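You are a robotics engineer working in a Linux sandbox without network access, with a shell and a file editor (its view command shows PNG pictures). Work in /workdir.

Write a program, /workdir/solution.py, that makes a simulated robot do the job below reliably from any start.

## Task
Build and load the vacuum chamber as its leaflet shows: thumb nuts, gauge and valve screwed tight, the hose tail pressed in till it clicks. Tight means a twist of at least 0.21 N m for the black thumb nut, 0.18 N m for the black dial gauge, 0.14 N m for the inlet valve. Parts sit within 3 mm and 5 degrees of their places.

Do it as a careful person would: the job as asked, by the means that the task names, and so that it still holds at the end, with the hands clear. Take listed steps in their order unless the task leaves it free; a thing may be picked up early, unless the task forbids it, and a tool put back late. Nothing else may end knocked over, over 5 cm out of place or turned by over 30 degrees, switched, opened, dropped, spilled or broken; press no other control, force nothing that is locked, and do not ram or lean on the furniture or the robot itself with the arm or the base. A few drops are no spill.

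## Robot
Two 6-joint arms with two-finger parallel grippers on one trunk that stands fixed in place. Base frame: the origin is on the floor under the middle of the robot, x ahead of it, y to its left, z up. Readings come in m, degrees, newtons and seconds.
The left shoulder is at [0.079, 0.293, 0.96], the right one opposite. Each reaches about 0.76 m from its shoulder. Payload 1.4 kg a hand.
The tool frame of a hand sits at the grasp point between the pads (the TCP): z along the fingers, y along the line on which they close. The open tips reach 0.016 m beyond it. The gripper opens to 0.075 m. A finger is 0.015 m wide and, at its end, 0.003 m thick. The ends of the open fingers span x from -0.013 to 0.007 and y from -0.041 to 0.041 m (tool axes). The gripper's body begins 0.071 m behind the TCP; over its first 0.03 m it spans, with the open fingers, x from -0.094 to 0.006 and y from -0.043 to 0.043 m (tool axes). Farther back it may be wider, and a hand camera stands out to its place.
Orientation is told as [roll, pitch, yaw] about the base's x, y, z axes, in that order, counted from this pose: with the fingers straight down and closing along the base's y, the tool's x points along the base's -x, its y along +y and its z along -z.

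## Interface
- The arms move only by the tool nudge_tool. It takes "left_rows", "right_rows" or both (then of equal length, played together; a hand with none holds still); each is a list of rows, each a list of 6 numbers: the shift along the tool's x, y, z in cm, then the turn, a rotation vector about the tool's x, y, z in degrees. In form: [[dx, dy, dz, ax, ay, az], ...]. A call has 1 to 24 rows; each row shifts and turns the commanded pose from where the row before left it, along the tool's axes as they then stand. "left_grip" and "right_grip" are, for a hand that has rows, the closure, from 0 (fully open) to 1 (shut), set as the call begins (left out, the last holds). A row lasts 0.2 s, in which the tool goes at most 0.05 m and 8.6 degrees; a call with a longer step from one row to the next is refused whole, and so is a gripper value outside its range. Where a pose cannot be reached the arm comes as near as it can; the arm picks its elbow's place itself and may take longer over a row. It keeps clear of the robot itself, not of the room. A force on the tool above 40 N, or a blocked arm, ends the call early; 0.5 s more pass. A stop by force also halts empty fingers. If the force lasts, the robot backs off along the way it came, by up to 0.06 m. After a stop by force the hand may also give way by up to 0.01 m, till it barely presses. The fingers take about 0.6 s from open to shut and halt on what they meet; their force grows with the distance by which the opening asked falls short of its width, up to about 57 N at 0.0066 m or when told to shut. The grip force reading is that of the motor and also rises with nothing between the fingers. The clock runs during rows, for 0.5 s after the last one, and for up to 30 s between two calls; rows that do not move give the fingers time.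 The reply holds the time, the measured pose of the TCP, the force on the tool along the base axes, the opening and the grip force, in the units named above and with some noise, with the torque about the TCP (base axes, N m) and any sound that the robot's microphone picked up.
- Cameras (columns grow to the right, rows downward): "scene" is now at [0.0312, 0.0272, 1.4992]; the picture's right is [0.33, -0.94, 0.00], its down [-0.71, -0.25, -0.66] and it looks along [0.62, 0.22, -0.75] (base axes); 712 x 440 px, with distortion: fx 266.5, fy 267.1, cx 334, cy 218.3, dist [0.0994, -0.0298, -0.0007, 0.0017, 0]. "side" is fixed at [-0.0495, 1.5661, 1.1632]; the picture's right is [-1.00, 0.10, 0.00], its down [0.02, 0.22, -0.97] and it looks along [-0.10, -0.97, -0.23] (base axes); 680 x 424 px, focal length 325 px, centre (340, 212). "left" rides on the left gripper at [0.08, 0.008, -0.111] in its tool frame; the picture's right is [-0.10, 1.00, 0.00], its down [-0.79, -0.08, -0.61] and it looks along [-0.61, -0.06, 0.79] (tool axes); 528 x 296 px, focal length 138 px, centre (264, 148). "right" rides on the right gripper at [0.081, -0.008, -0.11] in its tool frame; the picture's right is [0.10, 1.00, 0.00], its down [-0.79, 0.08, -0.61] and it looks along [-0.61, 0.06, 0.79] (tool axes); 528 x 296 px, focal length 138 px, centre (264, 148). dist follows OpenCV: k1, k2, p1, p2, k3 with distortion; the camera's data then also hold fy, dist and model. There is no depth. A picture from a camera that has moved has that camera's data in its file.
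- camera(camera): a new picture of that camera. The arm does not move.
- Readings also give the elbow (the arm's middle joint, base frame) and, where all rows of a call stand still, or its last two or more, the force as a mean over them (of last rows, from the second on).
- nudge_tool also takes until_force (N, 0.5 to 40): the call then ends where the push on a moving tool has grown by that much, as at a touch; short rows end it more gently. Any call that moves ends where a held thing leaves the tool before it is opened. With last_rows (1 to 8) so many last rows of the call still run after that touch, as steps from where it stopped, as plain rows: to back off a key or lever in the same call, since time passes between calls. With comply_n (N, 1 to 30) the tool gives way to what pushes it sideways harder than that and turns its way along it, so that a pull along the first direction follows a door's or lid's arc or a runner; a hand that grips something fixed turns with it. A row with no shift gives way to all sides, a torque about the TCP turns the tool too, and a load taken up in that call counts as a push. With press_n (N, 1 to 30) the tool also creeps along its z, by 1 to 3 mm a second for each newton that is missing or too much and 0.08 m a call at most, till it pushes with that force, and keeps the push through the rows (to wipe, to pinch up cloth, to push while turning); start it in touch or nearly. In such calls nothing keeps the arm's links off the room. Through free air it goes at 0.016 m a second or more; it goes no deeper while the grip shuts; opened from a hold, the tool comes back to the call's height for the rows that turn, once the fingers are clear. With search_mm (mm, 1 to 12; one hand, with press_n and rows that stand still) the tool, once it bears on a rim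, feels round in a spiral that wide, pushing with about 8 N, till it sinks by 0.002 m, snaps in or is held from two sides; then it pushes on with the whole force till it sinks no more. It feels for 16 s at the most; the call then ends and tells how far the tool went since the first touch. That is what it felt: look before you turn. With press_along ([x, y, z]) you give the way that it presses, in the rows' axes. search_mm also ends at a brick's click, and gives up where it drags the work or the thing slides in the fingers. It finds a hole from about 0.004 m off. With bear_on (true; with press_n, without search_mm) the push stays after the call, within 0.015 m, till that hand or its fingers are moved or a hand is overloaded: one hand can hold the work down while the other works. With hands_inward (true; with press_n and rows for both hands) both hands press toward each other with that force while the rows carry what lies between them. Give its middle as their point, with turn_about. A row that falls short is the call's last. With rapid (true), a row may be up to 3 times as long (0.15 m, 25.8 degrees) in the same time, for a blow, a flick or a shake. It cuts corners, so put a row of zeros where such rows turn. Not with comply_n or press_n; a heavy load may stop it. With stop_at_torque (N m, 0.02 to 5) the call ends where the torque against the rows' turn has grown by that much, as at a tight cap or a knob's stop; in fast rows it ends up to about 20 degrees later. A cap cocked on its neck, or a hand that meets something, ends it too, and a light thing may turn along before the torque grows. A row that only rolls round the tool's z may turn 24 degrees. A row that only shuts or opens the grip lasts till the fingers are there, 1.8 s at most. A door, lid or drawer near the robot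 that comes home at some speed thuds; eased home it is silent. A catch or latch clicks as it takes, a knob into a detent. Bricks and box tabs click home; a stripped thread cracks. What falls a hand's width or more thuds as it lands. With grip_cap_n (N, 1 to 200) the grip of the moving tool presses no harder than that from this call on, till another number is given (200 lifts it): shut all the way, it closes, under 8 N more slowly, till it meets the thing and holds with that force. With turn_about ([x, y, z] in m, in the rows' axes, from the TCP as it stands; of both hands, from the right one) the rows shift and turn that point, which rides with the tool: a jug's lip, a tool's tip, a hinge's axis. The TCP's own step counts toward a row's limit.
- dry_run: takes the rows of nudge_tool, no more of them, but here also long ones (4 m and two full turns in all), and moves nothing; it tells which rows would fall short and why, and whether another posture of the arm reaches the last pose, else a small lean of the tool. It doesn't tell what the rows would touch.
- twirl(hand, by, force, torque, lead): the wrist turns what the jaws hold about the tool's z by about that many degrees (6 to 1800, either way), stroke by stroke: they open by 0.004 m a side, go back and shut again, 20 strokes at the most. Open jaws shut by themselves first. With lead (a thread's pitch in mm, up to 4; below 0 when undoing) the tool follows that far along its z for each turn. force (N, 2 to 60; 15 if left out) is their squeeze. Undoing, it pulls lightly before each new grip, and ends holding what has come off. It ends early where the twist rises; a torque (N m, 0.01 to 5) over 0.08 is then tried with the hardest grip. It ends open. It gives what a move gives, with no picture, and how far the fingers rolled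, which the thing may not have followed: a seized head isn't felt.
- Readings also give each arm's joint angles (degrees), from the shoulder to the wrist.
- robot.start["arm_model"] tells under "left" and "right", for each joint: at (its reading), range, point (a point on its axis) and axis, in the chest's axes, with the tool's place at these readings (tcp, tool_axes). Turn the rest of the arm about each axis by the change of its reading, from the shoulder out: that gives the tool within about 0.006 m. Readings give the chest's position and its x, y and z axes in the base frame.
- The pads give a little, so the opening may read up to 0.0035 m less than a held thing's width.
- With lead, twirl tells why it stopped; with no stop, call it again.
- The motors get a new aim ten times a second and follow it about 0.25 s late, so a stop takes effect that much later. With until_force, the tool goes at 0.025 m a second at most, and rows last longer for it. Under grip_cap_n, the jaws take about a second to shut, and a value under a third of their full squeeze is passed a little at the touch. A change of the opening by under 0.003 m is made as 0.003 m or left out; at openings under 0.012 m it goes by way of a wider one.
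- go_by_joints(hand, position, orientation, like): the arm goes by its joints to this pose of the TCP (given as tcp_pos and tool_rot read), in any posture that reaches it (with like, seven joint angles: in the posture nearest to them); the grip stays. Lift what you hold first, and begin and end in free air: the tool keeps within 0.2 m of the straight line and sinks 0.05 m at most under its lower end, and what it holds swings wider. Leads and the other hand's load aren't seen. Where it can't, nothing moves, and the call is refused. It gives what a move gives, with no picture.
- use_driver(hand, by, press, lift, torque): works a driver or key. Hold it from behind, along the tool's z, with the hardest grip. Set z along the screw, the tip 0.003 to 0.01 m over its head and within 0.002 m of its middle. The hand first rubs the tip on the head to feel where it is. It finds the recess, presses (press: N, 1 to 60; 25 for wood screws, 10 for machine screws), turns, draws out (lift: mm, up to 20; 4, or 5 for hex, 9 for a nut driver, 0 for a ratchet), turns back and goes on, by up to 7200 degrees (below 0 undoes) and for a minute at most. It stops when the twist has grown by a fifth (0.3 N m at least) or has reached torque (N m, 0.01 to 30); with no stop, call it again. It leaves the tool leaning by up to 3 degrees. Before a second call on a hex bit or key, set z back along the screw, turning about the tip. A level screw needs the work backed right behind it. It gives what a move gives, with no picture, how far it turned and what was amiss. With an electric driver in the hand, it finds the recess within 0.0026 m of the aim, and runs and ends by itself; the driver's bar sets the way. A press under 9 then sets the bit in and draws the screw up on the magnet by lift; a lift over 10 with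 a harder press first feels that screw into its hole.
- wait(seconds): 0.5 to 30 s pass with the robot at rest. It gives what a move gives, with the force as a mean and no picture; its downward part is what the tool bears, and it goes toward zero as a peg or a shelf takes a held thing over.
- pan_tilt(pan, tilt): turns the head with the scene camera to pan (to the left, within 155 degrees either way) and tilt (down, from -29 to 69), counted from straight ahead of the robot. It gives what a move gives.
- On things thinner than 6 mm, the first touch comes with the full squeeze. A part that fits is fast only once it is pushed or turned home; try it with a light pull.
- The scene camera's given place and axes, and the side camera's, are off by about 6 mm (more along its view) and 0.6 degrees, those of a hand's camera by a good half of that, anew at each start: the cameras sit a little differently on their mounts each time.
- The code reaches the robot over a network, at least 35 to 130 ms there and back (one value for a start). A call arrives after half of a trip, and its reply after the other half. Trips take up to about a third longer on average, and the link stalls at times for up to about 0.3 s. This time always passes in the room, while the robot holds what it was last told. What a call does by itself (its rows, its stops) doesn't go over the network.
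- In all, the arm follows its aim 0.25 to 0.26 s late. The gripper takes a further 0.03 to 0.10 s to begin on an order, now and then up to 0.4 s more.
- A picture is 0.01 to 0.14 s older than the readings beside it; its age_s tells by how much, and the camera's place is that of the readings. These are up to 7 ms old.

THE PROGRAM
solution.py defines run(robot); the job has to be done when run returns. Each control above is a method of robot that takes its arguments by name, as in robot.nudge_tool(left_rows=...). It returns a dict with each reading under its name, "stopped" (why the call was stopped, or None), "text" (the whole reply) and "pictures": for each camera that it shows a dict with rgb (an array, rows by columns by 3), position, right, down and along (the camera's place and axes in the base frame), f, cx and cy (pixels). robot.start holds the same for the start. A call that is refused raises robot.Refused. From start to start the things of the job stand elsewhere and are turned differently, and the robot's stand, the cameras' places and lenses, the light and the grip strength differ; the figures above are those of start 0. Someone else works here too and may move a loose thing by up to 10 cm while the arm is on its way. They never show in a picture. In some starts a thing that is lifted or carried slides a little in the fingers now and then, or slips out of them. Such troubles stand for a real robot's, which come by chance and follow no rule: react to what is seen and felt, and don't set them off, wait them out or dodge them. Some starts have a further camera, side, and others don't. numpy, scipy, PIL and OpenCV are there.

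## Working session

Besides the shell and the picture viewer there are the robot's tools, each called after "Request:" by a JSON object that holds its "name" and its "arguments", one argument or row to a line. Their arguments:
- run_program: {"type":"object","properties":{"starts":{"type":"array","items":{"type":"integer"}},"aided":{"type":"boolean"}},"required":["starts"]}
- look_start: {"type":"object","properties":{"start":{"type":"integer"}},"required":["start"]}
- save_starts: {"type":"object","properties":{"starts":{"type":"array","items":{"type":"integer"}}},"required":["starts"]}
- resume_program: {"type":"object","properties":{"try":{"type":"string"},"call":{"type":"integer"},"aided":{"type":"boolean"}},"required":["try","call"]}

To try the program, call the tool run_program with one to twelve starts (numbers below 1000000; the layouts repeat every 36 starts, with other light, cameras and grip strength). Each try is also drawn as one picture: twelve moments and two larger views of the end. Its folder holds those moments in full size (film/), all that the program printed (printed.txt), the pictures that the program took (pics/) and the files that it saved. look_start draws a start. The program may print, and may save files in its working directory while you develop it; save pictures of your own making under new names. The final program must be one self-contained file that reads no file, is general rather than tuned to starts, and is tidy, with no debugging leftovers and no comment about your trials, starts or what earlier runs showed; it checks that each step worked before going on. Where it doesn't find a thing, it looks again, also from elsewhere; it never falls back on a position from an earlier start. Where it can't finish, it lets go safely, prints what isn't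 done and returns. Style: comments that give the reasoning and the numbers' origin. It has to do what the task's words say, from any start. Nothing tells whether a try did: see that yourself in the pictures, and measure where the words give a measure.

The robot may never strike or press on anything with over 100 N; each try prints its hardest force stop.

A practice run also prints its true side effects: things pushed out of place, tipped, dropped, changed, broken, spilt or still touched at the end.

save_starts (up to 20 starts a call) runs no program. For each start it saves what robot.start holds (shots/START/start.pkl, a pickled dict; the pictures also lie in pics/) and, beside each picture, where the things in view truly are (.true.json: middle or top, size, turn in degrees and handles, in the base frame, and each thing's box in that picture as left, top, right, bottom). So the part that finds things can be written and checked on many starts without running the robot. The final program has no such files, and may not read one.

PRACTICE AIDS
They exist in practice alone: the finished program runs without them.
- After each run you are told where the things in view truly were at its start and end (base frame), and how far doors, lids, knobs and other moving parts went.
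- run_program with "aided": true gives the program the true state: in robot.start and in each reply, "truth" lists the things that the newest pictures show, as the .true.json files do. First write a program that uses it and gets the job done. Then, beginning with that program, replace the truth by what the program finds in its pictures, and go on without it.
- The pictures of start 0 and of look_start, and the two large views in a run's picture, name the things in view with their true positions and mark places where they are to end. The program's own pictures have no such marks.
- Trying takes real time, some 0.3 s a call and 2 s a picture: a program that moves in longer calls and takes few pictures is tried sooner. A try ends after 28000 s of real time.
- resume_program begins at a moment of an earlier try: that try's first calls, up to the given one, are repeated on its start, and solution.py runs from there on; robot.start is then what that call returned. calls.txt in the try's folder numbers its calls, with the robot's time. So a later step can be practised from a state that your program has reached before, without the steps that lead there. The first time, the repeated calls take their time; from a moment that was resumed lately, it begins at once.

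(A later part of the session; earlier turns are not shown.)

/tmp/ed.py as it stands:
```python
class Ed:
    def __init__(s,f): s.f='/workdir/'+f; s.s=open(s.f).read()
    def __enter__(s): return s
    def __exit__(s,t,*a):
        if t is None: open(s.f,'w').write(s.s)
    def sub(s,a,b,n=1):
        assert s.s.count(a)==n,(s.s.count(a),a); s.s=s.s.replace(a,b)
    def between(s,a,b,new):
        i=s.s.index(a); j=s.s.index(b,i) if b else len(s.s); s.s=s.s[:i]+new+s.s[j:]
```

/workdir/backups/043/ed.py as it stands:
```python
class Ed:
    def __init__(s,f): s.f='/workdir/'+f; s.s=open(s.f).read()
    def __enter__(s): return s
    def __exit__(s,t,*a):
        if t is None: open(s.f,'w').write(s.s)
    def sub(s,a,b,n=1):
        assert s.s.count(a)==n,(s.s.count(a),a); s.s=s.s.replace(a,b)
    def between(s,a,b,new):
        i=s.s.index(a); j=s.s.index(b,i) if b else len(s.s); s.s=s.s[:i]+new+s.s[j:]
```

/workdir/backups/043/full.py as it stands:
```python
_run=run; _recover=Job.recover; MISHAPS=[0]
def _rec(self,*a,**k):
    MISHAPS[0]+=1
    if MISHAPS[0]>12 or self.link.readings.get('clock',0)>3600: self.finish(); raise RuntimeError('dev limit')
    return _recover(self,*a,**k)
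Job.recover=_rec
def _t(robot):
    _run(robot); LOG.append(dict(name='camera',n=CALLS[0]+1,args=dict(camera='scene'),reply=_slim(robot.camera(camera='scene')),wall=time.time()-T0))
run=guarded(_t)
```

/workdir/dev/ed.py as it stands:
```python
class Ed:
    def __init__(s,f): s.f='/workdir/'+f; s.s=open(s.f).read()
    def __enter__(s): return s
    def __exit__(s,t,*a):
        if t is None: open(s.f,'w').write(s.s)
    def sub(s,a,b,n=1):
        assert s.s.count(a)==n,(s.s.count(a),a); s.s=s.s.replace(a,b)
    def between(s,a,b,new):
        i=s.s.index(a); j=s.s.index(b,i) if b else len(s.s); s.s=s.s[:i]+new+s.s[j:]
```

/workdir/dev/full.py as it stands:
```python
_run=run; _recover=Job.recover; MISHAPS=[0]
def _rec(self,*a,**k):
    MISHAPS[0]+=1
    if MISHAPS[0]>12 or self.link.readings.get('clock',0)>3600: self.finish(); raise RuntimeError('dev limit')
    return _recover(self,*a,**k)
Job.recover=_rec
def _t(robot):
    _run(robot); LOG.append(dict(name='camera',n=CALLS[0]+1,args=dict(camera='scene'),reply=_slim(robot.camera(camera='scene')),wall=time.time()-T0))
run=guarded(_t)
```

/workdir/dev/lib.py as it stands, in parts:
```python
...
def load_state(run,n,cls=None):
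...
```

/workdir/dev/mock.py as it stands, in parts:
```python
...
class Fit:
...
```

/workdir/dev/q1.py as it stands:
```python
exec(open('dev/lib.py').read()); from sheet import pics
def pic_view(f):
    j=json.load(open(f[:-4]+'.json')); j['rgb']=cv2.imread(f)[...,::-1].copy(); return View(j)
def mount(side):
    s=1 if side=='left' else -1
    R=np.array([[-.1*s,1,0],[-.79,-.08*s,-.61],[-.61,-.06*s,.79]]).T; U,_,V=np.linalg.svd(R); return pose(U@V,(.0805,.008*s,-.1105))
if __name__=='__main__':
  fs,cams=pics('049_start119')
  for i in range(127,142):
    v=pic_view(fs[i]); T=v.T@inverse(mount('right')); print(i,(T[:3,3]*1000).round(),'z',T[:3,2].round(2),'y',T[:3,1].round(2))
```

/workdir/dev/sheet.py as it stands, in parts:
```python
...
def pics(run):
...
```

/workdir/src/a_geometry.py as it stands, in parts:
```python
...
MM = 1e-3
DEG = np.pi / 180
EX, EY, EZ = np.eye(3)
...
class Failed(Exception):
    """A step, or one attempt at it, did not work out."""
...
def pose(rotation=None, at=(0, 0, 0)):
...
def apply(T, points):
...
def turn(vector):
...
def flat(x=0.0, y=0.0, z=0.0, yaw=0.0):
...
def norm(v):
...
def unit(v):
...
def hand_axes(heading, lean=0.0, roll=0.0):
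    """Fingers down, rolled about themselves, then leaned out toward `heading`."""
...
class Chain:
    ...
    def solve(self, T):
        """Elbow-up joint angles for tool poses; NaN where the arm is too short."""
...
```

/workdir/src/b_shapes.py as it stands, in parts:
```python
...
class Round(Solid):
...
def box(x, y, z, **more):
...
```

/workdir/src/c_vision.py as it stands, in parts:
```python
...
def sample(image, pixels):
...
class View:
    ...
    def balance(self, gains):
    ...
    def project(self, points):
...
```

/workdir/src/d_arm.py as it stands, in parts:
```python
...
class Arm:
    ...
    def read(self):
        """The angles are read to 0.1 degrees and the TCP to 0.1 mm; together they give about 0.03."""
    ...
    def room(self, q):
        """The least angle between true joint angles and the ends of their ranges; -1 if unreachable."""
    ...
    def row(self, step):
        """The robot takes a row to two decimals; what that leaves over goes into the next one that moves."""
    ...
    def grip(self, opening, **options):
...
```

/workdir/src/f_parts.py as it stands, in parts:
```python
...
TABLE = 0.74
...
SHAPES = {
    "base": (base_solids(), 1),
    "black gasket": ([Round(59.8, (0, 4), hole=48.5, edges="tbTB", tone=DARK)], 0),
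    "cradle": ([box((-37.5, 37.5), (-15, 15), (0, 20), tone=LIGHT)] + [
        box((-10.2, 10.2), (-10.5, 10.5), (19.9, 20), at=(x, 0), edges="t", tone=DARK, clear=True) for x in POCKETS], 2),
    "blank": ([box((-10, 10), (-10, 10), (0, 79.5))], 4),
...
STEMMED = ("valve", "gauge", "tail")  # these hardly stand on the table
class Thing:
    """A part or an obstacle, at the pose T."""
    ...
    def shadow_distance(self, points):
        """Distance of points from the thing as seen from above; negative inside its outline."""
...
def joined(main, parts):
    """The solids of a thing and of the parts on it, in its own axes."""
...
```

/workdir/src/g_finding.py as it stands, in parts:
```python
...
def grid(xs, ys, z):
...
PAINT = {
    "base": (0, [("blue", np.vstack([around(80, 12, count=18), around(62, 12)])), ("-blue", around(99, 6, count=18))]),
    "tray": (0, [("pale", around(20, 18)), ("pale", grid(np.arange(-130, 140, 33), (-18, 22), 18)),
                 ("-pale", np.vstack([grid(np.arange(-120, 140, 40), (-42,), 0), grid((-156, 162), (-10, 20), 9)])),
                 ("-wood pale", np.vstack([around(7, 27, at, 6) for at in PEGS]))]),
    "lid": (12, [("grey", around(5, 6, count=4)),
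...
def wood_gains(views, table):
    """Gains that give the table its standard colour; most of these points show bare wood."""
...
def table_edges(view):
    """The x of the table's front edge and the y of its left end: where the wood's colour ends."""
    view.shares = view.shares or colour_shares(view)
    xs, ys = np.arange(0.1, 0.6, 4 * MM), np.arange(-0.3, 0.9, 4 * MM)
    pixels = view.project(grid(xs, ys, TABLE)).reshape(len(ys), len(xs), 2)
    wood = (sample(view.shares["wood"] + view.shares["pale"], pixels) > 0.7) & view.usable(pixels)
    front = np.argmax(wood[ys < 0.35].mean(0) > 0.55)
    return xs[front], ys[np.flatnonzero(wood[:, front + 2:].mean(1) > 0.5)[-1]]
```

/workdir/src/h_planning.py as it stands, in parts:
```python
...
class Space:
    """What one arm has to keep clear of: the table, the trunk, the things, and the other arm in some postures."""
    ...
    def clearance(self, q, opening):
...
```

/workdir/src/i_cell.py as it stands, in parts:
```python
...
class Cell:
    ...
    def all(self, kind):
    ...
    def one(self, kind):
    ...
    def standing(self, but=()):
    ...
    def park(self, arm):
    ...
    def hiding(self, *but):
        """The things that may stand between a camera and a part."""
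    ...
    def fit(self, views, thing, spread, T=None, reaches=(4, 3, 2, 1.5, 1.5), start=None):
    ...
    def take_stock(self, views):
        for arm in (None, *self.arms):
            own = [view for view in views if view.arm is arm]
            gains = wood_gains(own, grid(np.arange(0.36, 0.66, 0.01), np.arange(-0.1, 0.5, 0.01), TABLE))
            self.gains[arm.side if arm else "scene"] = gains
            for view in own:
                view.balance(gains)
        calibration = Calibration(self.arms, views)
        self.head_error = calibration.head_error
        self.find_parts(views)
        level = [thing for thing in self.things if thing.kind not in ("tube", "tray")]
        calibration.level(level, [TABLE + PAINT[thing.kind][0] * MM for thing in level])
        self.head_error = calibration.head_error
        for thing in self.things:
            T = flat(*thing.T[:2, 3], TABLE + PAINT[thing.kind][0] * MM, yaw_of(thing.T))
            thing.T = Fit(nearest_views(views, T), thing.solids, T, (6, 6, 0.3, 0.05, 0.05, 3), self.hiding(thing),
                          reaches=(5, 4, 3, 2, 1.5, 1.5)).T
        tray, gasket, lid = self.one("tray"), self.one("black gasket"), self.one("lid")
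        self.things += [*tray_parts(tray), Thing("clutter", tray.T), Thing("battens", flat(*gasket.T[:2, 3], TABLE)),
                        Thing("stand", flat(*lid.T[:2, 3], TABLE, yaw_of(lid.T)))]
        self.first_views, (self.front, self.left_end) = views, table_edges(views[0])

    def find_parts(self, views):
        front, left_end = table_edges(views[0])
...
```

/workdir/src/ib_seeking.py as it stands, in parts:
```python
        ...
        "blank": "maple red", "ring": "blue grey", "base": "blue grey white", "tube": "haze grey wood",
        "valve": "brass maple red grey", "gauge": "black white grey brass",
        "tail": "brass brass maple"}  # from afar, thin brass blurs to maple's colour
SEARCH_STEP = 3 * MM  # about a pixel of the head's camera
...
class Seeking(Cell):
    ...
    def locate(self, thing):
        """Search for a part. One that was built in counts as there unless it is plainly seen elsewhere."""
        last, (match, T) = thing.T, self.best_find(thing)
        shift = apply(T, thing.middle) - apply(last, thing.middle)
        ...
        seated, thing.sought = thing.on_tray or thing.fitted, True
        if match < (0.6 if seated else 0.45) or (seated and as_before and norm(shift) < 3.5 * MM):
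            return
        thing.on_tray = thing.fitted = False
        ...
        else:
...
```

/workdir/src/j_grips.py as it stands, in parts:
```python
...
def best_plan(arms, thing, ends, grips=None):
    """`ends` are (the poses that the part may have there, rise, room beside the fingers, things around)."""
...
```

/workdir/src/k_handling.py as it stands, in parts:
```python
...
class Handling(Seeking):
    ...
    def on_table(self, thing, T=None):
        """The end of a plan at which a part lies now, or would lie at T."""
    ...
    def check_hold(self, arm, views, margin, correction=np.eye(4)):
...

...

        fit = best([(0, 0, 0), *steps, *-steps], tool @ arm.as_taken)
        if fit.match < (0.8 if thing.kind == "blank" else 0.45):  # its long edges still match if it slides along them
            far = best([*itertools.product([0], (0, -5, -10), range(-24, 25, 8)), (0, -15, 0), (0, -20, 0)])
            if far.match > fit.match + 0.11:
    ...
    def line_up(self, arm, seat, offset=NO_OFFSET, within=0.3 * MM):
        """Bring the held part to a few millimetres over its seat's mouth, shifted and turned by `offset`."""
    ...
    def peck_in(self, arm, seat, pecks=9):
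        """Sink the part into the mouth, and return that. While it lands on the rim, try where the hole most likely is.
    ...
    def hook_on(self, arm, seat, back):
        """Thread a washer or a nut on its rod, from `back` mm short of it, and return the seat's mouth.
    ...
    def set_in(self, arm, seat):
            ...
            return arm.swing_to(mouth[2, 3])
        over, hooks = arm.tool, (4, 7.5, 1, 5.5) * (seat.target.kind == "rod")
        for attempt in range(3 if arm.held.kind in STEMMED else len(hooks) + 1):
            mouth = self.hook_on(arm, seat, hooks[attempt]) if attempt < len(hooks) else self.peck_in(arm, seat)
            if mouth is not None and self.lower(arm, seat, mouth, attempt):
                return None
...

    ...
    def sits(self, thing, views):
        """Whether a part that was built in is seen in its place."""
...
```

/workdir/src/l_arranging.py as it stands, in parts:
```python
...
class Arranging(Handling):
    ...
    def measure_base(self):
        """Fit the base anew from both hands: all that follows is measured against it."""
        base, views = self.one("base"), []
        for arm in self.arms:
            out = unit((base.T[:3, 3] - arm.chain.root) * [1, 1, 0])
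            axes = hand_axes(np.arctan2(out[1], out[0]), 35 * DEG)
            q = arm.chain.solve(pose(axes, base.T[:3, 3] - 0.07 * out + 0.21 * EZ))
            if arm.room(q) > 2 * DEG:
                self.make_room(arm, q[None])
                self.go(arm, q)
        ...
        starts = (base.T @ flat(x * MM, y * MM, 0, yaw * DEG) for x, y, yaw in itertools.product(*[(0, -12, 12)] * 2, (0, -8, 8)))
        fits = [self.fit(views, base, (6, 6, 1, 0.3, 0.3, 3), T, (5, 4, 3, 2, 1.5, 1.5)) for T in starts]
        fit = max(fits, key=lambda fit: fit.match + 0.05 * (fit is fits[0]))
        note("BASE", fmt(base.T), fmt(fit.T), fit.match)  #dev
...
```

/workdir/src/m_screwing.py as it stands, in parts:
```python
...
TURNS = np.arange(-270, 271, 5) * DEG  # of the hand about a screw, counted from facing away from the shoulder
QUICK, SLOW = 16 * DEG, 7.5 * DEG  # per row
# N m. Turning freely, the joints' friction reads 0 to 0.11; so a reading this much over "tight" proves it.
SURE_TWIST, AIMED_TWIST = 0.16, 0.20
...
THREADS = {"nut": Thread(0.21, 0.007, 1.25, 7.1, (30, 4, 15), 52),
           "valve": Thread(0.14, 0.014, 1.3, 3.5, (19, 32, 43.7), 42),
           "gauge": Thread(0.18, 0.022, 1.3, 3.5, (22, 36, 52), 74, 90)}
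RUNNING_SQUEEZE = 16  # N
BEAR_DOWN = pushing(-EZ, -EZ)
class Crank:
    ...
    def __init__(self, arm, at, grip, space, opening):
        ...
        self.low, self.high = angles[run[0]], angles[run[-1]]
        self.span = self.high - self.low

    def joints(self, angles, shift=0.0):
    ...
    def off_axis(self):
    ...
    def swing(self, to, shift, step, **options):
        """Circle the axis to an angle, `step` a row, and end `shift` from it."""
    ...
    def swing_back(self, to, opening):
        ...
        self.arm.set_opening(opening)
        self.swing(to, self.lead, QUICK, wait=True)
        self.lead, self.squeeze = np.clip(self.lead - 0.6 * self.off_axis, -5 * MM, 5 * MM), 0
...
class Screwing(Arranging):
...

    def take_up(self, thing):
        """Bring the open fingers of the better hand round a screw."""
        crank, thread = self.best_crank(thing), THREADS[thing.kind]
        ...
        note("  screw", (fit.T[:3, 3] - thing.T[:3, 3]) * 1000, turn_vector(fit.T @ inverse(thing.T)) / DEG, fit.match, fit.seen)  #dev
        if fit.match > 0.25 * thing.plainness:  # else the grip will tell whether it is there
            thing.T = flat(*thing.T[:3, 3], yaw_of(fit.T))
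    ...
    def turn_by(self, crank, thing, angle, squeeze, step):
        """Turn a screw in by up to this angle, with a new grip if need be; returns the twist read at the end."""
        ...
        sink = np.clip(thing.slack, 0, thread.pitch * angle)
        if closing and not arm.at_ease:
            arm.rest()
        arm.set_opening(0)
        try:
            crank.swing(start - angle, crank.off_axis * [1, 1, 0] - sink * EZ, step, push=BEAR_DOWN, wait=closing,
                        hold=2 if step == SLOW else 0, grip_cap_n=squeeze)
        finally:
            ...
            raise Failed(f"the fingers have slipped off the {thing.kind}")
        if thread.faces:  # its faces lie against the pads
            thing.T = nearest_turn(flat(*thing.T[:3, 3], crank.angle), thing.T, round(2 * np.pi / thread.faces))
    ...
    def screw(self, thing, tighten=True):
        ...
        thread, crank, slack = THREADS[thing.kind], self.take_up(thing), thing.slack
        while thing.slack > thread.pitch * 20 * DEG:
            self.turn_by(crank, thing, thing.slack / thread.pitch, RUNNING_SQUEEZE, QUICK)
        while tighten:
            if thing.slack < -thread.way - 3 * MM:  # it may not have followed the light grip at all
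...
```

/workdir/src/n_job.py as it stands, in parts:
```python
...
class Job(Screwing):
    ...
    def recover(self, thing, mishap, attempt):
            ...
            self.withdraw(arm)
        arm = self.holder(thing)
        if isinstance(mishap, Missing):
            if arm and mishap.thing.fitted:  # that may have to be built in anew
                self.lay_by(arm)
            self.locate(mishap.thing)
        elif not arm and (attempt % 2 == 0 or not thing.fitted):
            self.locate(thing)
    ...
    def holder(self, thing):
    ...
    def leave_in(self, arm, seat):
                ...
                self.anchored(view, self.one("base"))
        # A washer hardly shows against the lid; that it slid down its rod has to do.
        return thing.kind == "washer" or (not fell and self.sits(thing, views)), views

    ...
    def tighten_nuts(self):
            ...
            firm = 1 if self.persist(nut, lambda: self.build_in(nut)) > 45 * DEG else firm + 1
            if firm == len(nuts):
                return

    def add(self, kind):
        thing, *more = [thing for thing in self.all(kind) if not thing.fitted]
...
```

View /tmp/m.png

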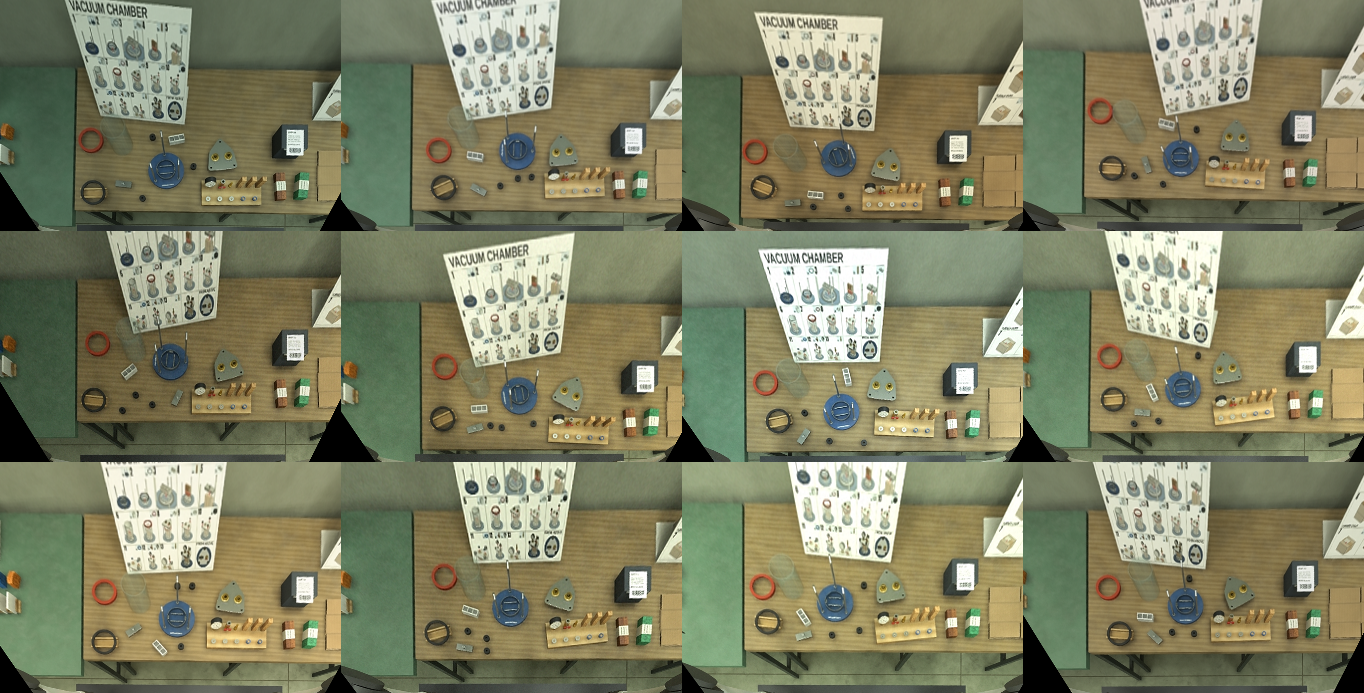

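```bash
cd /workdir && awk '$1>=700 && $1<=860' runs/047_start115/notes.txt | grep -E "CRANK|anchor|screw|turned|FAILED|SITS|target" | cut -c1-135 | head -44; for f in runs/04[67]_*/notes.txt; do awk '/PLAN ring/{r=1} /CHECKPOINT took ring/{t=1} t&&/anchor/{n++; if(n==3){sub(/.*anchor/,""); print; exit}}' $f; done | cut -c1-70; sed -n '/^class Thing/,/def rests/p' src/f_parts.py | head -50; sed -n 96,112p src/f_parts.py; grep -n '"nut"' src/f_parts.py src/j_grips.py | cut -c1-200
```

```text
 701    turned nut 139.30 lag 0.73 Mz 0.01 F [-0.5  0.3 -0.1] off [ 5.13  5.55 -4.58] 29.20
 704    turned nut 278.08 lag 0.95 Mz 0.09 F [-3.6  1.7 -0.4] off [ 5.18  6.89 -3.07] 29.20
 706    turned nut 416.81 lag 1.31 Mz 0.04 F [-5.3  1.6 -0.3] off [ 8.3  10.08 -0.35] 28.30
 706 FAILED the fingers have slipped off the nut
 712 CRANK nut left 140.00 36.00
 715     anchor left [ 5.73 -0.36  4.22] [-0.25 -0.34  0.17] 0.54 0.34
 715   screw [ 0.12  0.03 -0.07] [-0.12  0.19 -0.  ] 0.54 0.84
 717    turned nut 556.30 lag 0.69 Mz 0.05 F [-4.7  1.2  0. ] off [ 4.98  3.74 -1.01] 29.00
 720    turned nut 695.32 lag 1.01 Mz 0.05 F [-4.3  1.1  2. ] off [9.77 5.8  4.48] 28.30
 723    turned nut 834.00 lag 1.22 Mz 0.04 F [-3.5  2.   0.1] off [ 6.8   7.85 -2.25] 28.50
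 726    turned nut 973.38 lag 0.39 Mz 0.04 F [-5.   1.3 -0.9] off [ 6.    3.6  -2.38] 28.80
 729    turned nut 1112.67 lag 0.61 Mz 0.04 F [-4.   0.7  0.1] off [ 4.65  3.35 -1.8 ] 28.80
 731    turned nut 1252.25 lag 0.39 Mz 0.08 F [-4.8  1.   0.3] off [ 6.2   4.59 -1.19] 28.50
 733    turned nut 1391.17 lag 0.92 Mz 0.02 F [-4.9  1.4  0.4] off [ 3.78  5.66 -3.51] 28.50
 736    turned nut 1530.48 lag 0.53 Mz 0.04 F [-4.1  0.9  0.4] off [4.12 2.41 1.28] 28.80
 740    turned nut 1669.87 lag 0.54 Mz 0.06 F [-4.4  1.8 -0.5] off [6.81 5.61 0.42] 28.50
 742    turned nut 1809.29 lag 0.41 Mz 0.08 F [-3.9  0.9 -0.1] off [ 4.76  2.07 -0.82] 29.00
 745    turned nut 1948.64 lag 0.52 Mz 0.08 F [-4.3  1.1  0.1] off [ 3.32  4.3  -1.45] 28.50
 747    turned nut 2044.90 lag -0.10 Mz 0.04 F [-4.8  1.   0.9] off [-3.84  1.37 -0.36] 28.50
 749    turned nut 2087.79 lag 0.84 Mz 0.06 F [-3.6  1.3 -0.4] off [2.33 2.74 0.71] 28.10
 753    turned nut 2138.00 lag -0.21 Mz 0.07 F [ 3.1 -3.   1.5] off [1.6  0.84 4.24] 27.80
 754    turned nut 2187.10 lag -0.52 Mz 0.08 F [-4.4  1.2  1.7] off [-1.06 -2.56  1.44] 27.80
 755    turned nut 2227.09 lag 1.10 Mz 0.06 F [-4.5  0.6  1.4] off [ 4.15 -0.91  2.79] 27.80
 760    turned nut 2277.48 lag -0.40 Mz 0.07 F [ 3.2 -3.4  0.7] off [-2.35  1.23 -0.6 ] 28.30
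 761    turned nut 2326.27 lag -0.22 Mz 0.07 F [-3.2 -0.2  1. ] off [-3.67  0.63 -3.02] 28.30
 762    turned nut 2366.08 lag 0.80 Mz -0.02 F [-1.6  0.3 -0.1] off [ 2.    1.65 -2.16] 28.30
 764    turned nut 2416.29 lag -0.21 Mz 0.07 F [ 2.9 -2.4  0.9] off [-2.11  0.93  1.  ] 28.50
 765    turned nut 2464.92 lag -0.06 Mz 0.14 F [-4.8  0.1  0.4] off [-3.46  0.31 -1.91] 28.50
 766    turned nut 2501.43 lag 2.06 Mz 0.22 F [-3.  -0.4  0.8] off [-0.13  1.36 -1.17] 28.50
 771    turned nut 2526.40 lag 2.17 Mz 0.65 F [ 2.2 -4.5  2.2] off [-0.74  1.65  3.44] 28.30
 774 CRANK nut left 200.00 18.00
 776     anchor left [-0.09  1.55 -1.26] [0.27 0.39 0.06] 0.83 0.58
 776   screw [-0.13  0.04 -0.07] [-0.   -0.06 -0.  ] 0.76 0.73
 778    turned nut 2093.59 lag 0.96 Mz 0.11 F [ 5.  -5.3  2.1] off [ 2.23  0.03 -0.65] 28.50
 779    turned nut 2135.05 lag 1.39 Mz 0.23 F [ 2.1 -4.7  1.3] off [ 1.97 -0.98 -0.58] 28.50
 780    turned nut 2158.55 lag 2.22 Mz 0.40 F [-3.4  0.2 -0.6] off [ 0.67 -1.4  -2.76] 28.30
 783 CRANK nut left 215.00 18.00
 786     anchor left [-1.14  1.99 -0.61] [ 0.34  0.15 -0.32] 0.98 0.51
 786   screw [0.34 0.05 0.13] [0.07 0.05 0.  ] 0.88 0.70
 788    turned nut 2094.32 lag 0.23 Mz 0.04 F [ 3.8 -2.7  0.1] off [ 1.85 -0.42 -1.16] 28.80
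 789    turned nut 2143.83 lag 0.49 Mz 0.11 F [ 2.3 -2.8  1.4] off [ 1.98 -0.84 -1.38] 28.80
 790    turned nut 2184.23 lag 2.46 Mz 0.48 F [-4.2 -0.8  0. ] off [ 0.87 -1.15 -3.16] 28.80
 793 CRANK nut left 140.00 36.00
 795     anchor left [ 3.62 -0.45  3.53] [-0.2  -0.17  0.11] 0.49 0.36
 left [ 3.41 -1.52  0.56] [ 0.22  0.09 -0.04] 0.61 0.14
 right [-2.9   1.73  0.29] [0.37 0.07 0.26] 0.68 0.21
 right [-0.42  0.86 -0.42] [0.54 0.04 0.02] 0.60 0.17
 right [ 0.97  1.3  -0.54] [ 0.41 -0.15  0.07] 0.67 0.37
 left [-1.61 -0.64  0.29] [ 0.27  0.13 -0.07] 0.68 0.29
 left [-0.16  1.06 -1.91] [ 0.14  0.42 -0.01] 0.25 0.10
 right [ 0.55  1.1  -0.42] [ 0.05  0.05 -0.54] 0.72 0.43
 left [ 0.41 -1.23  0.72] [-0.19  0.    0.21] 0.56 0.11
 right [ 0.   -0.04 -0.89] [-0.14  0.03  0.26] 0.82 0.25
 right [-1.    0.08 -0.34] [ 0.4   0.23 -0.13] 0.73 0.37
 left [-0.85 -0.17  0.37] [-0.14  0.12 -0.4 ] 0.67 0.40
 right [ 0.2  -1.35  0.7 ] [-0.02  0.08  0.04] 0.69 0.09
 left [ 1.72  0.67 -0.18] [-0.03 -0.3   0.04] 0.73 0.16
 left [ 1.74 -1.97 -0.69] [ 0.1   0.07 -1.7 ] 0.72 0.34
 left [-0.09 -0.55 -0.5 ] [-0.15  0.15 -0.43] 0.61 0.62
 left [-2.42  0.65  2.29] [-0.44 -0.71 -0.14] 0.38 0.10
 left [-3.15  2.    1.93] [-0.19 -0.04  0.87] 0.50 0.20
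 left [ 0.   -0.49  0.77] [0.19 0.2  0.06] 0.74 0.28
 left [-1.87 -0.11 -1.23] [0.29 0.21 0.21] 0.65 0.62
 right [-3.31  0.55  1.52] [ 0.16  0.03 -0.17] 0.66 0.10
 right [-1.58  2.73 -1.1 ] [0.06 0.09 0.3 ] 0.86 0.67
class Thing:
    """A part or an obstacle, at the pose T."""

    def __init__(self, kind, T, body=None):
        self.kind, self.T = kind, T
        self.first_T = self.home = T  # its pose at the start, and in the seat that it was last bound for
        self.solids, self.symmetry = SHAPES.get(kind, ([], 1))
        self.body = body or BODIES.get(kind) or [s for s in self.solids if not s.clear]
        self.corners = np.vstack([apply(s.frame, np.column_stack([ring, np.full(len(ring), z)]))
                                  for s in self.body for ring in [s.footprint()]
                                  for z in np.linspace(s.low, s.high, int((s.high - s.low) / 0.03) + 2)])
        self.bounds, self.plainness = (self.corners.min(0), self.corners.max(0)), PLAINNESS.get(kind, 1)
        self.middle, self.size = np.mean(self.bounds, 0) * (EZ if kind == "lid" else 1), np.ptp(self.bounds, axis=0)
        self.fitted = self.on_tray = False  # built into the chamber; still in its place on the tray
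        self.sought = False  # searched for since it was last handled: a fainter match will then do
        self.searched = ()  # the places at which it has been sought in vain
        self.taken_from = T, False  # its pose, and whether on the tray, when it was last taken
        self.missed = []  # the grips that have failed on it since, as (the arm's side, the tool's axes)
        self.slack = self.twist = 0.0  # of a screw: its way down to its seat; the last twist read on it

    def distance(self, points, far):
        """Distance of points from the thing; any over `far` may be given as too small, but not under it."""
        p = apply(inverse(self.T), points)
        distance = norm(np.maximum(np.maximum(self.bounds[0] - p, p - self.bounds[1]), 0))
        near = distance < far
        if near.any():
            distance[near] = np.min([s.distance(p[near]) for s in self.body], 0)
        return distance

    def shadow_distance(self, points):
        """Distance of points from the thing as seen from above; negative inside its outline."""
        hull = ConvexHull(apply(self.T, self.corners)[:, :2]).equations
        return (points[..., :2] @ hull[:, :2].T + hull[:, 2]).max(-1)

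    def alike(self, T, any_turn=False):
        """The poses that look the same as T, or all its turns about its own axis."""
        step = 2 * np.pi / self.symmetry if self.symmetry and not any_turn else 10 * DEG
        return [T @ flat(yaw=yaw) for yaw in np.arange(0, 2 * np.pi - 1e-6, step)]

    def rests(self):
    "port": ([Round(13, (-9.5, -RECESS), edges=""), mark(7, 0.05 - RECESS, tone=DARK)], 0),  # its top
    "collar": ([Round(13, (-9.5, 0), edges=""), Round(18.3, (-10, -9.5), edges="t", tone=BRASS)], 0),  # of a port
    "tray": ([box((-141.6, 147.8), (-26, 94), (0, TRAY_TOP), edges="tb")], 1),
}
BODIES = {  # where what a finger meets differs from what a camera sees
    "cradle": cradle_walls(),
    "tube": SHAPES["tube"][0],
    "lid": [solid for solid in SHAPES["lid"][0] if not solid.clear] + [Round(20, (-12, 0))],
    "battens": [Round(70, (0, 8))],  # under the black gasket; a fingertip may rest on them
    "stand": [box((-45, 45), (-34, 34), (0, 11.5))],  # under the lid
    "clutter": [box((190, 600), (-60, 130), (0, 45)), box((170, 600), (130, 400), (0, 100))],  # right of the tray
    "tray": SHAPES["tray"][0] + [Round(5.5, (TRAY_TOP, 26), at=at) for at in PEGS],
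}
PLAINNESS = {"tube": 0.5, "base": 0.65, "lid": 0.65, "valve": 0.65, "gauge": 0.65}  # how well its edges show
# Other ways to lie after a fall, the easiest to right first: (tilt about y, turn about its own axis), in degrees.
# At 28, 105 and 150 degrees it stays only if propped; let go so, it drops into the rest listed before.
RESTS = {"blank": [(90, 0)], "tube": [(90, 0)], "nut": [(28, 0), (90, 0), (105, 0), (180, 0)],
src/f_parts.py:89:    "nut": ([Round(14.8, (5.9, 15.4), tone=DARK), Round(9, (0, 5.9), edges=""), mark(4, 15.4, tone=DARK),
src/f_parts.py:112:RESTS = {"blank": [(90, 0)], "tube": [(90, 0)], "nut": [(28, 0), (90, 0), (105, 0), (180, 0)],
src/j_grips.py:27:    "nut": [((0, 0), (0,), 30, 3, 15, 0)],
src/j_grips.py:37:          "nut": [((0, 0, 7.7), EZ, 15.4)], "valve": [((0, 0, 16.3), EZ, 54.7)],
```

```bash
cd /workdir && grep -h " screw " -B3 runs/04[67]_*/notes.txt | awk '/CRANK/{k=$3} / screw /{print k,$(NF-1)}' | sort | awk '{a[$1]=a[$1]" "$2; n[$1]++} END{for(k in a) print k,n[k],substr(a[k],1,70)}'; cat > /tmp/e.py <<'E'
exec(open('dev/ed.py').read())
with Ed('src/f_parts.py') as e:
    e.sub('''    "tray": SHAPES["tray"][0] + [Round(5.5''','''    "leaflet": [box((0.6 * z - 5, 220), (-228, 228), (z, z + 26)) for z in range(0, 260, 26)],  # on its easel
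    "tray": SHAPES["tray"][0] + [Round(5.5''')
    e.sub('''the last twist read on it
''','''the last twist read on it
        self.caught = False  # of a screw: it is over a turn into its thread, and can't come off
''')
with Ed('src/g_finding.py') as e:
    e.sub('''    return xs[front], ys[np.flatnonzero(wood[:, front + 2:].mean(1) > 0.5)[-1]]
''','''    return xs[front], ys[np.flatnonzero(wood[:, front + 2:].mean(1) > 0.5)[-1]]


def find_leaflet(view, front):
    """The leaflet stands behind the parts, 0.43 m wide and leaning back by 35 degrees. Wood shows round its foot."""
    places, wood = grid(front + np.arange(0.3, 0.6, 0.006), np.arange(-0.2, 0.45, 0.01), TABLE), view.shares["wood"]
    up = turn(35 * DEG * EY) @ EZ

    def wood_along(yaw, inset):
        line = [inset * up + y * EY for y in np.linspace(-0.2, 0.2, 21)]
        line += [height * up + side * (0.215 - inset) * EY for height in np.linspace(0.02, 0.1, 5) for side in (1, -1)]
        return sample(wood + view.shares["pale"], view.project(places[:, None] + apply(flat(yaw=yaw), np.array(line)))).mean(1)

    yaws = np.arange(-20, 21, 2) * DEG
    merits = np.array([sum(wood_along(yaw, -inset) - wood_along(yaw, inset) for inset in (0.006, 0.015)) for yaw in yaws])
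    yaw, place = np.unravel_index(merits.argmax(), merits.shape)
    return Thing("leaflet", flat(*places[place], yaws[yaw]))
''')
    e.sub('''    places, wood = grid(front + np.arange(0.3, 0.6, 0.006), np.arange(-0.2, 0.45, 0.01), TABLE), view.shares["wood"]
    up = turn(35 * DEG * EY) @ EZ
''','''    places = grid(front + np.arange(0.3, 0.6, 0.006), np.arange(-0.2, 0.45, 0.01), TABLE)
    wood, up = view.shares["wood"] + view.shares["pale"], turn(35 * DEG * EY) @ EZ
''')
    e.sub('sample(wood + view.shares["pale"], view.project(places[:, None]','sample(wood, view.project(places[:, None]')
with Ed('src/i_cell.py') as e:
    e.sub('''        self.first_views, (self.front, self.left_end) = views, table_edges(views[0])
''','''        self.first_views, (self.front, self.left_end) = views, table_edges(views[0])
        self.things.append(find_leaflet(views[0], self.front))
''')
with Ed('src/k_handling.py') as e:
    e.sub('''        if fit.match < (0.8 if thing.kind == "blank" else 0.45):  # its long edges still match if it slides along them
''','''        # A blank's long edges still match if it slides along them. A washer is too faint to be sought farther off.
        if fit.match < {"blank": 0.8, "washer": 0}.get(thing.kind, 0.45):
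''')
    e.sub('''        for attempt in range(3 if arm.held.kind in STEMMED else len(hooks) + 1):
            mouth = self.hook_on(arm, seat, hooks[attempt]) if attempt < len(hooks) else self.peck_in(arm, seat)
''','''        for attempt in range(3 if arm.held.kind in STEMMED else len(hooks) or 1):
            mouth = self.hook_on(arm, seat, hooks[attempt]) if hooks else self.peck_in(arm, seat)
''')
    e.sub('(4, 7.5, 1, 5.5) *','(4, 7.5, 1, 5.5, -1.5) *')
with Ed('src/ib_seeking.py') as e:
    e.sub('''        if match < (0.6 if seated else 0.45) or (seated and as_before and norm(shift) < 3.5 * MM):
''','''        leeway = 10 * MM if thing.kind == "nut" else 3.5 * MM * as_before  # that near its rod, a nut is on it
        if match < (0.6 if seated else 0.45) or (seated and norm(shift) < leeway):
''')
with Ed('src/l_arranging.py') as e:
    e.sub('''        base, views = self.one("base"), []
        for arm in self.arms:
            out = unit((base.T[:3, 3] - arm.chain.root) * [1, 1, 0])
            axes = hand_axes(np.arctan2(out[1], out[0]), 35 * DEG)
            q = arm.chain.solve(pose(axes, base.T[:3, 3] - 0.07 * out + 0.21 * EZ))
            if arm.room(q) > 2 * DEG:
''','''        base, lid, views = self.one("base"), [lid for lid in self.all("lid") if lid.fitted], []
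        for arm in self.arms:
            out = unit((base.T[:3, 3] - arm.chain.root) * [1, 1, 0])
            at = base.T[:3, 3] - (0.13 if lid else 0.07) * out + 0.21 * EZ  # clear of what stands on the lid
            q = arm.chain.solve(pose(hand_axes(np.arctan2(out[1], out[0]), 35 * DEG), at))
            if arm.room(q) > 2 * DEG:
''')
    e.sub('''        fits = [self.fit(views, base, (6, 6, 1, 0.3, 0.3, 3), T, (5, 4, 3, 2, 1.5, 1.5)) for T in starts]
''','''        solids, others = joined(base, lid), self.hiding(base, *lid)
        fits = [Fit(views, solids, T, (6, 6, 1, 0.3, 0.3, 3), others, (5, 4, 3, 2, 1.5, 1.5)) for T in starts]
''')
with Ed('src/m_screwing.py') as e:
    e.sub('''QUICK, SLOW = 16 * DEG, 7.5 * DEG  # per row
''','''# Per row. Where a hand has to lean far to reach, a quick stroke ends up to 10 mm off the axis, a slow one 4.
QUICK, SLOW = 16 * DEG, 7.5 * DEG
''')
    e.sub('''        self.span = self.high - self.low
''','''        self.span, self.pace = self.high - self.low, QUICK if grip.lean < 27 * DEG else SLOW
''')
    e.sub("self.swing(to, self.lead, QUICK, wait=True)","self.swing(to, self.lead, self.pace, wait=True)")
    e.sub('''    def take_up(self, thing):
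''','''    def check_base(self):
        """A hard twist may shift the whole chamber. If it has gone farther than this finds, the next picture tells."""
        with contextlib.suppress(Failed):
            self.measure_base()

    def take_up(self, thing, checked=False):
''')
    e.sub('''        if fit.match > 0.25 * thing.plainness:  # else''','''        if fit.match < 0.4 * thing.plainness and not checked:
            self.check_base()
            return self.take_up(thing, checked=True)
        if fit.match > 0.25 * thing.plainness:  # else''')
    e.sub('''            crank.swing(start - angle, crank.off_axis * [1, 1, 0] - sink * EZ, step, push=BEAR_DOWN, wait=closing,
''','''            crank.swing(start - angle, aside - sink * EZ, step, push=BEAR_DOWN, wait=closing,
''')
    e.sub('''        if closing and not arm.at_ease:
''','''        aside = crank.off_axis * [1, 1, 0] * (angle < 60 * DEG)  # a short stroke is not to shove the work
        if closing and not arm.at_ease:
''')
    e.sub('''        if thread.faces:  # its faces lie''','''        thing.caught = thread.way - thing.slack > thread.pitch * 360 * DEG
        if norm(crank.off_axis[:2]) > 7 * MM:
            crank.pace = SLOW
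        if thread.faces:  # its faces lie''')
    e.sub('''        while thing.slack > thread.pitch * 20 * DEG:
            self.turn_by(crank, thing, thing.slack / thread.pitch, RUNNING_SQUEEZE, QUICK)
''','''        if slack < thread.way:  # to tighten it, or after a mishap
            crank.pace = SLOW
        while thing.slack > thread.pitch * 20 * DEG:
            self.turn_by(crank, thing, thing.slack / thread.pitch, RUNNING_SQUEEZE, crank.pace)
''')
with Ed('src/n_job.py') as e:
    e.sub('''        arm = self.holder(thing)
        if isinstance(mishap, Missing):''','''        arm = self.holder(thing)
        if thing.fitted and thing.kind in THREADS:
            self.check_base()
        if isinstance(mishap, Missing):''')
    e.sub("elif not arm and (attempt % 2 == 0 or not thing.fitted):","elif not arm and not thing.caught and (attempt % 2 == 0 or not thing.fitted):")
    e.sub('''        # A washer hardly shows against the lid; that it slid down its rod has to do.
        return thing.kind == "washer" or (not fell and self.sits(thing, views)), views''','''        # A washer hardly shows against the lid; that it was felt to hang on its rod has to do.
        return not fell and (thing.kind == "washer" or self.sits(thing, views)), views''')
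    e.sub('''            if firm == len(nuts):
                return
''','''            if firm == len(nuts):
                break
        self.check_base()
''')
E
python /tmp/e.py; grep -n "self.things\|standing(" src/l_arranging.py | cut -c1-190; cat > dev/q3.py <<'E'
__name__='x'; exec(open('dev/q1.py').read()); import time
ims=[]
for run in sorted(glob.glob('runs/04[679]_*')):
    fs,_=pics(run[5:]); v=pic_view(fs[0]); v.arm=None
    v.balance(wood_gains([v],grid(np.arange(0.36, 0.66, 0.01), np.arange(-0.1, 0.5, 0.01), TABLE))); fr,le=table_edges(v)
    t=time.time(); L=find_leaflet(v,fr); t=time.time()-t; up=turn(35*DEG*EY)@EZ
    uv=v.project(apply(L.T,np.array([-.215*EY,.215*EY,.215*EY+.3*up,-.215*EY+.3*up]))); im=v.rgb[...,::-1].copy(); cv2.polylines(im,[uv.round().astype(np.int32)],True,(255,0,255))
    c=uv.mean(0).astype(int); im=cv2.copyMakeBorder(im,100,100,100,100,0); ims.append(im[c[1]+30:c[1]+180,c[0]+5:c[0]+195])
print(t); os.remove('/tmp/m.png'); cv2.imwrite('/tmp/m.png',np.vstack([np.hstack(ims[k:k+8]) for k in (0,8,16,24)]))
E
OMP_NUM_THREADS=1 python dev/q3.py; sed -n 1,60p dev/mock.py | cut -c1-200
```

```text
gauge 29  0.12 0.13 0.15 0.17 0.18 0.20 0.21 0.23 0.36 0.58 0.66 0.71 0.72 0.73
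nut 151  0.52 0.53 0.54 0.54 0.59 0.65 0.66 0.68 0.68 0.69 0.71 0.72 0.72 0.73
valve 20  0.60 0.64 0.65 0.66 0.67 0.68 0.73 0.74 0.74 0.75 0.76 0.76 0.77 0.77
27:                       for t in self.standing([thing]) + reserved], 0) - size
47:            end = thing.laid_out(rest, spot + fall * EZ, every=True), LIFT, SIDE_ROOM, self.standing()
74:                ends = [(better, LIFT, SIDE_ROOM, self.standing([thing]))] if better else onward
92:        others, corners = self.standing([thing]), apply(thing.T, thing.corners) + 3 * MM * EZ
116:                yield Space(arm, self.standing([thing])).crowding(q, 0).max() + 8 * DEG / arm.room(q).min(), arm, q
156:        for thing in self.standing([base]):
166:        return sorted((t for t in self.things if t.kind in BOTHER), key=lambda t: (t.kind == "nut", t.T[0, 3]))
171:        trial.things = [copy.copy(thing) for thing in self.things]
184:                         for around_it in (self.standing(), self.standing([base]) + [reserved[-1], chamber]))
191:        things = [t for t in self.standing([base]) if not self.in_the_way(t, site)]
0.40003371238708496
"""kinematic smoke test: python dev/mock.py START [dev/tX.py]"""
exec(open('/workdir/dev/lib.py').read())
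import time
S=int(sys.argv[1]); st=pickle.load(open(f'/workdir/shots/{S}/start.pkl','rb')); N=[0,0]
class Robot:
    class Refused(Exception): pass
    start=st
    def __init__(s):
        s.r=dict(st); s.q={h:np.array(st[h+'_joint angles'])[JOINTS]*DEG for h in('left','right')}; s.cmd={h:Chain(h).tool(s.q[h]) for h in s.q}; s.turns=0
    def out(s,**k): N[0]+=1; return {**s.r,'stopped':None,'text':'','pictures':st['pictures'],**k}
    def nudge_tool(s,**a):
        text=''
        for h in s.q:
            if h+'_rows' not in a: continue
            ch=Chain(h); assert 1<=len(a[h+'_rows'])<=24; N[1]+=len(a[h+'_rows'])*.2+.7
            for r in np.array(a[h+'_rows']).round(2):
                assert np.isfinite(r).all() and norm(r[:3])<=5*(3 if a.get('rapid') else 1) and norm(r[3:])<=8.6*(3 if a.get('rapid') else 1)
                s.cmd[h]=s.cmd[h]@nudged(np.r_[r[:3]/100,r[3:]*DEG]); aim=ch.solve(s.cmd[h]); ld=ch.loads(s.q[h]); w=TRAIL+TRAIL_GROWTH*abs(ld); aim=aim+SAG*ld; s.q[h]=np.clip(s.q[h],aim-w,aim+w)
            T=ch.tool(s.q[h]); j=np.zeros(7); j[JOINTS]=s.q[h]/DEG; g=a[h+'_grip']
            s.r.update({h+'_joint angles':list(j),h+'_tcp_pos':list(T[:3,3]),h+'_tool_rot':list(Rotation.from_matrix(T[:3,:3]@FINGERS_DOWN).as_euler('xyz',degrees=True)),h+'_opening':WIDTH[0] if g>.99
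            s.turns+=1; s.r[h+'_moment']=[0,0,.4 if s.turns%7>4 else .05]
        return s.out(heard='snap' if s.turns%9==0 else None)
    def camera(s,camera): return s.out()
    def pan_tilt(s,**k): return s.out()
    def wait(s,**k): return s.out()
    def go_by_joints(s,hand,**k): s.cmd[hand]=Chain(hand).tool(s.q[hand]); return s.out()
WIDTH=[0]; WEIGHTS.clear()
class Fit:
    def __init__(s,views,solids,T,*a,**k): s.T,s.match,s.seen,s.odds=T,.9,.9,1
_co=Handling.close_on
def close_on(s,arm,t,g): WIDTH[0]=g.width; _co(s,arm,t,g)
Handling.close_on=close_on
_bc=Screwing.best_crank
def best_crank(s,t,*a): k=_bc(s,t,*a); WIDTH[0]=k.grip.width; return k
Screwing.best_crank=best_crank
_lo=Handling.lower
Handling.lower=lambda s,*a:(_lo(s,*a),True)[1]
Outline.best_slide=lambda s,T,r:(np.zeros(3),1)
def survey(s):
    c=load_state('fake',S); s.things,s.front,s.left_end=c.things,c.front,c.left_end
    for a in s.arms: s.park(a)
Cell.survey=survey; Seeking.locate=lambda s,t: None
def save_log(): pass
_note=note
def note(*a):
    if '-v' in sys.argv or (str(a[0])+' .').split()[0] in('GAVE','FAILED','Traceback','wall','DRAG','ASIDE','no'): _note(N[0],*a)
for a in sys.argv[2:]:
    if a.endswith('.py'): exec(open(a).read())
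run(Robot()); print('calls',N[0],'sim s',round(N[1]))
```

View /tmp/m.png

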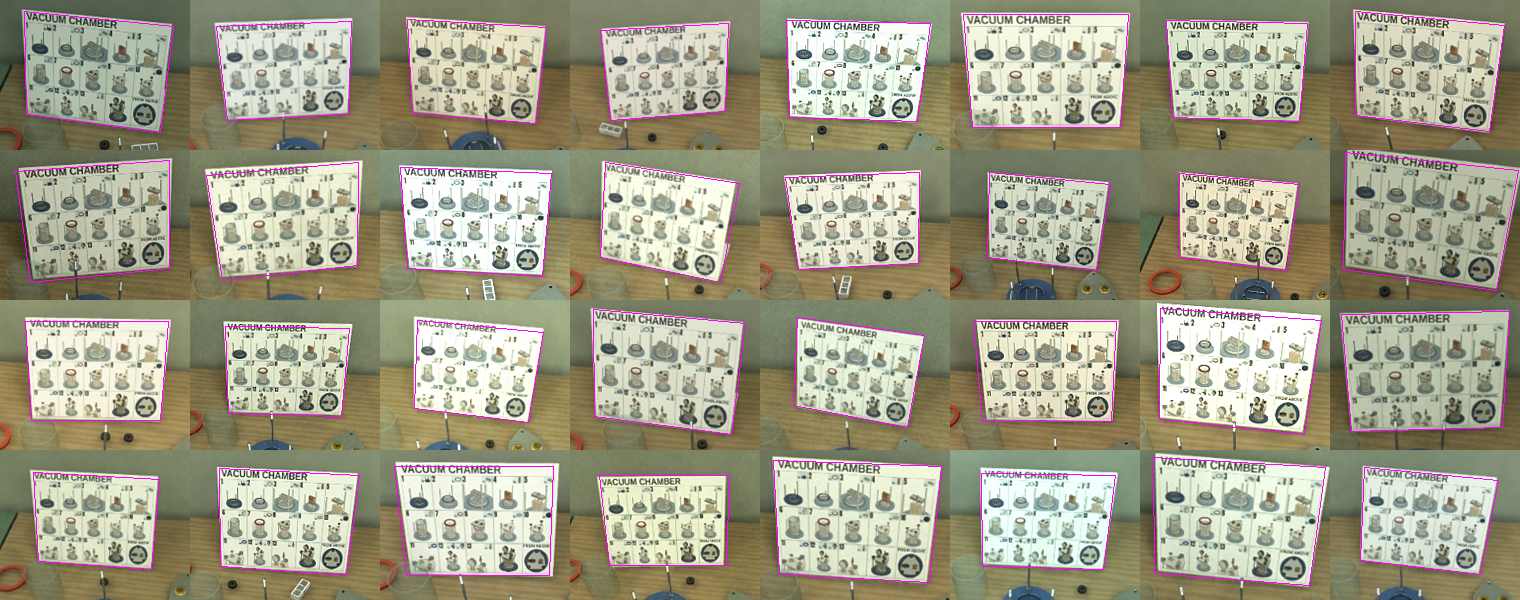

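```bash
cd /workdir && cat > /tmp/e.py <<'E'
exec(open('dev/ed.py').read())
with Ed('src/f_parts.py') as e: e.sub("(-228, 228)","(-235, 235)")
with Ed('src/g_finding.py') as e: e.sub("0.43 m wide","0.44 m wide"); e.sub("(0.215 - inset)","(0.22 - inset)")
with Ed('src/k_handling.py') as e: e.sub('(4, 7.5, 1, 5.5, -1.5) *','(4, 7.5, 1, 5.5) *')
with Ed('src/ib_seeking.py') as e: e.sub('''"gauge": "black white grey brass",
''','''"gauge": "black white grey brass", "leaflet": "white grey black red brass",
''')
with Ed('dev/mock.py') as e: e.sub("    for a in s.arms: s.park(a)\n","    s.things.append(Thing('leaflet',flat(s.front+.44,.15,TABLE)))\n    for a in s.arms: s.park(a)\n")
E
python /tmp/e.py; export OMP_NUM_THREADS=1; python build.py dev/full.py; (timeout 200 python dev/mock.py 6 dev/full.py 2>&1 | tail -5) & cat > dev/q4.py <<'E'
__name__='x'; exec(open('dev/q1.py').read())
def note(*a): pass
for run in sorted(glob.glob('runs/04[67]_*')):
    fs,_=pics(run[5:]); v=pic_view(fs[0]); v.arm=None
    ns=sorted(int(f.split('_')[-1][:-4]) for f in glob.glob(run+'/state_*.pkl')); c=load_state(run[5:],ns[0]); v.T=v.T@c.head_error
    v.balance(c.gains['scene']); table_edges(v); L=find_leaflet(v,c.front); out=[]
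    for t in list(c.things):
        d=L.shadow_distance(apply(t.T,t.corners)).min()
        if d<.035 and t.kind in PAINT and t.kind!='base':
            a=best_plan(c.arms,t,[c.on_table(t)]).cost; c.things.append(L); b=best_plan(c.arms,t,[c.on_table(t)]).cost; c.things.pop(); out.append(f'{t.kind} {d*1000:.0f} {a:.1f}>{b:.1f}')
    c=load_state(run[5:],ns[-1]); base=c.one('base'); r=[]
    for arm in c.arms:
        arm.held=None; o=unit((base.T[:3,3]-arm.chain.root)*[1,1,0]); q=arm.chain.solve(pose(hand_axes(np.arctan2(o[1],o[0]),35*DEG),base.T[:3,3]-.13*o+.21*EZ)); r+=[int(arm.room(q)/DEG),int(np.nan_to_num(Space(arm,c.standing()).clearance(q,.075))*1000)]
    print(run[9:],r,out)
E
timeout 100 python dev/q4.py; wait
```

```text
3465 lines
start24 [24, 30, 34, 30] []
start25 [33, 30, 25, 30] ['tube 25 0.5>0.5']
start26 [22, 30, 49, 30] []
start27 [25, 30, 49, 30] ['cradle 17 5.8>5.8']
start28 [29, 30, 39, 30] []
start29 [20, 30, 34, 30] ['tube 32 0.3>0.3']
start30 [21, 30, 35, 30] []
start31 [20, 30, 54, 30] []
start32 [33, 30, 53, 30] ['tube 26 1.4>1.4']
start33 [32, 30, 37, 30] []
start34 [19, 30, 31, 30] ['cradle 29 0.4>0.4']
start108 [25, 30, 44, 30] []
start109 [21, 30, 36, 30] []
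start110 [31, 30, 54, 30] ['lid 17 11.6>11.6']
start111 [43, 30, 38, 30] []
start112 [23, 30, 41, 30] ['lid 20 0.3>0.3']
start113 [35, 30, 31, 30] []
start114 [38, 30, 29, 30] []
start115 [30, 30, 51, 30] []
start116 [31, 30, 52, 30] []
start117 [19, 30, 37, 30] []
start35 [23, 30, 44, 30] []
813 FAILED the washer does not go into its seat
Trouble with the washer: the washer does not go into its seat.
Stopped: the washer does not go into its seat. Not done: washer, washer, washer, nut, nut, nut, ring, ring, valve, gauge, tail.
827 wall 51.19 cpu 50.85
calls 827 sim s 1463
```

```bash
cd /workdir && export OMP_NUM_THREADS=1 && python - <<'E'
exec(open('dev/ed.py').read())
with Ed('dev/mock.py') as e: e.sub("_lo=Handling.lower\n","""_ho=Handling.hook_on
Handling.hook_on=lambda s,arm,seat,back: s.line_up(arm,seat)
_tb=Screwing.turn_by; TB=[0]
def turn_by(s,*a):
    r=_tb(s,*a); TB[0]+=1
    if TB[0] in (1,2,6,7): raise Failed('mock slip')
    return r
Screwing.turn_by=turn_by
_lo=Handling.lower
""")
E
timeout 200 python dev/mock.py 6 dev/full.py 2>&1 | tail -5
```

```text
673 FAILED the fingers have slipped off the nut
Trouble with the nut: the fingers have slipped off the nut.
The chamber is built and loaded.
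1025 wall 65.52 cpu 65.73
calls 1025 sim s 2079
```

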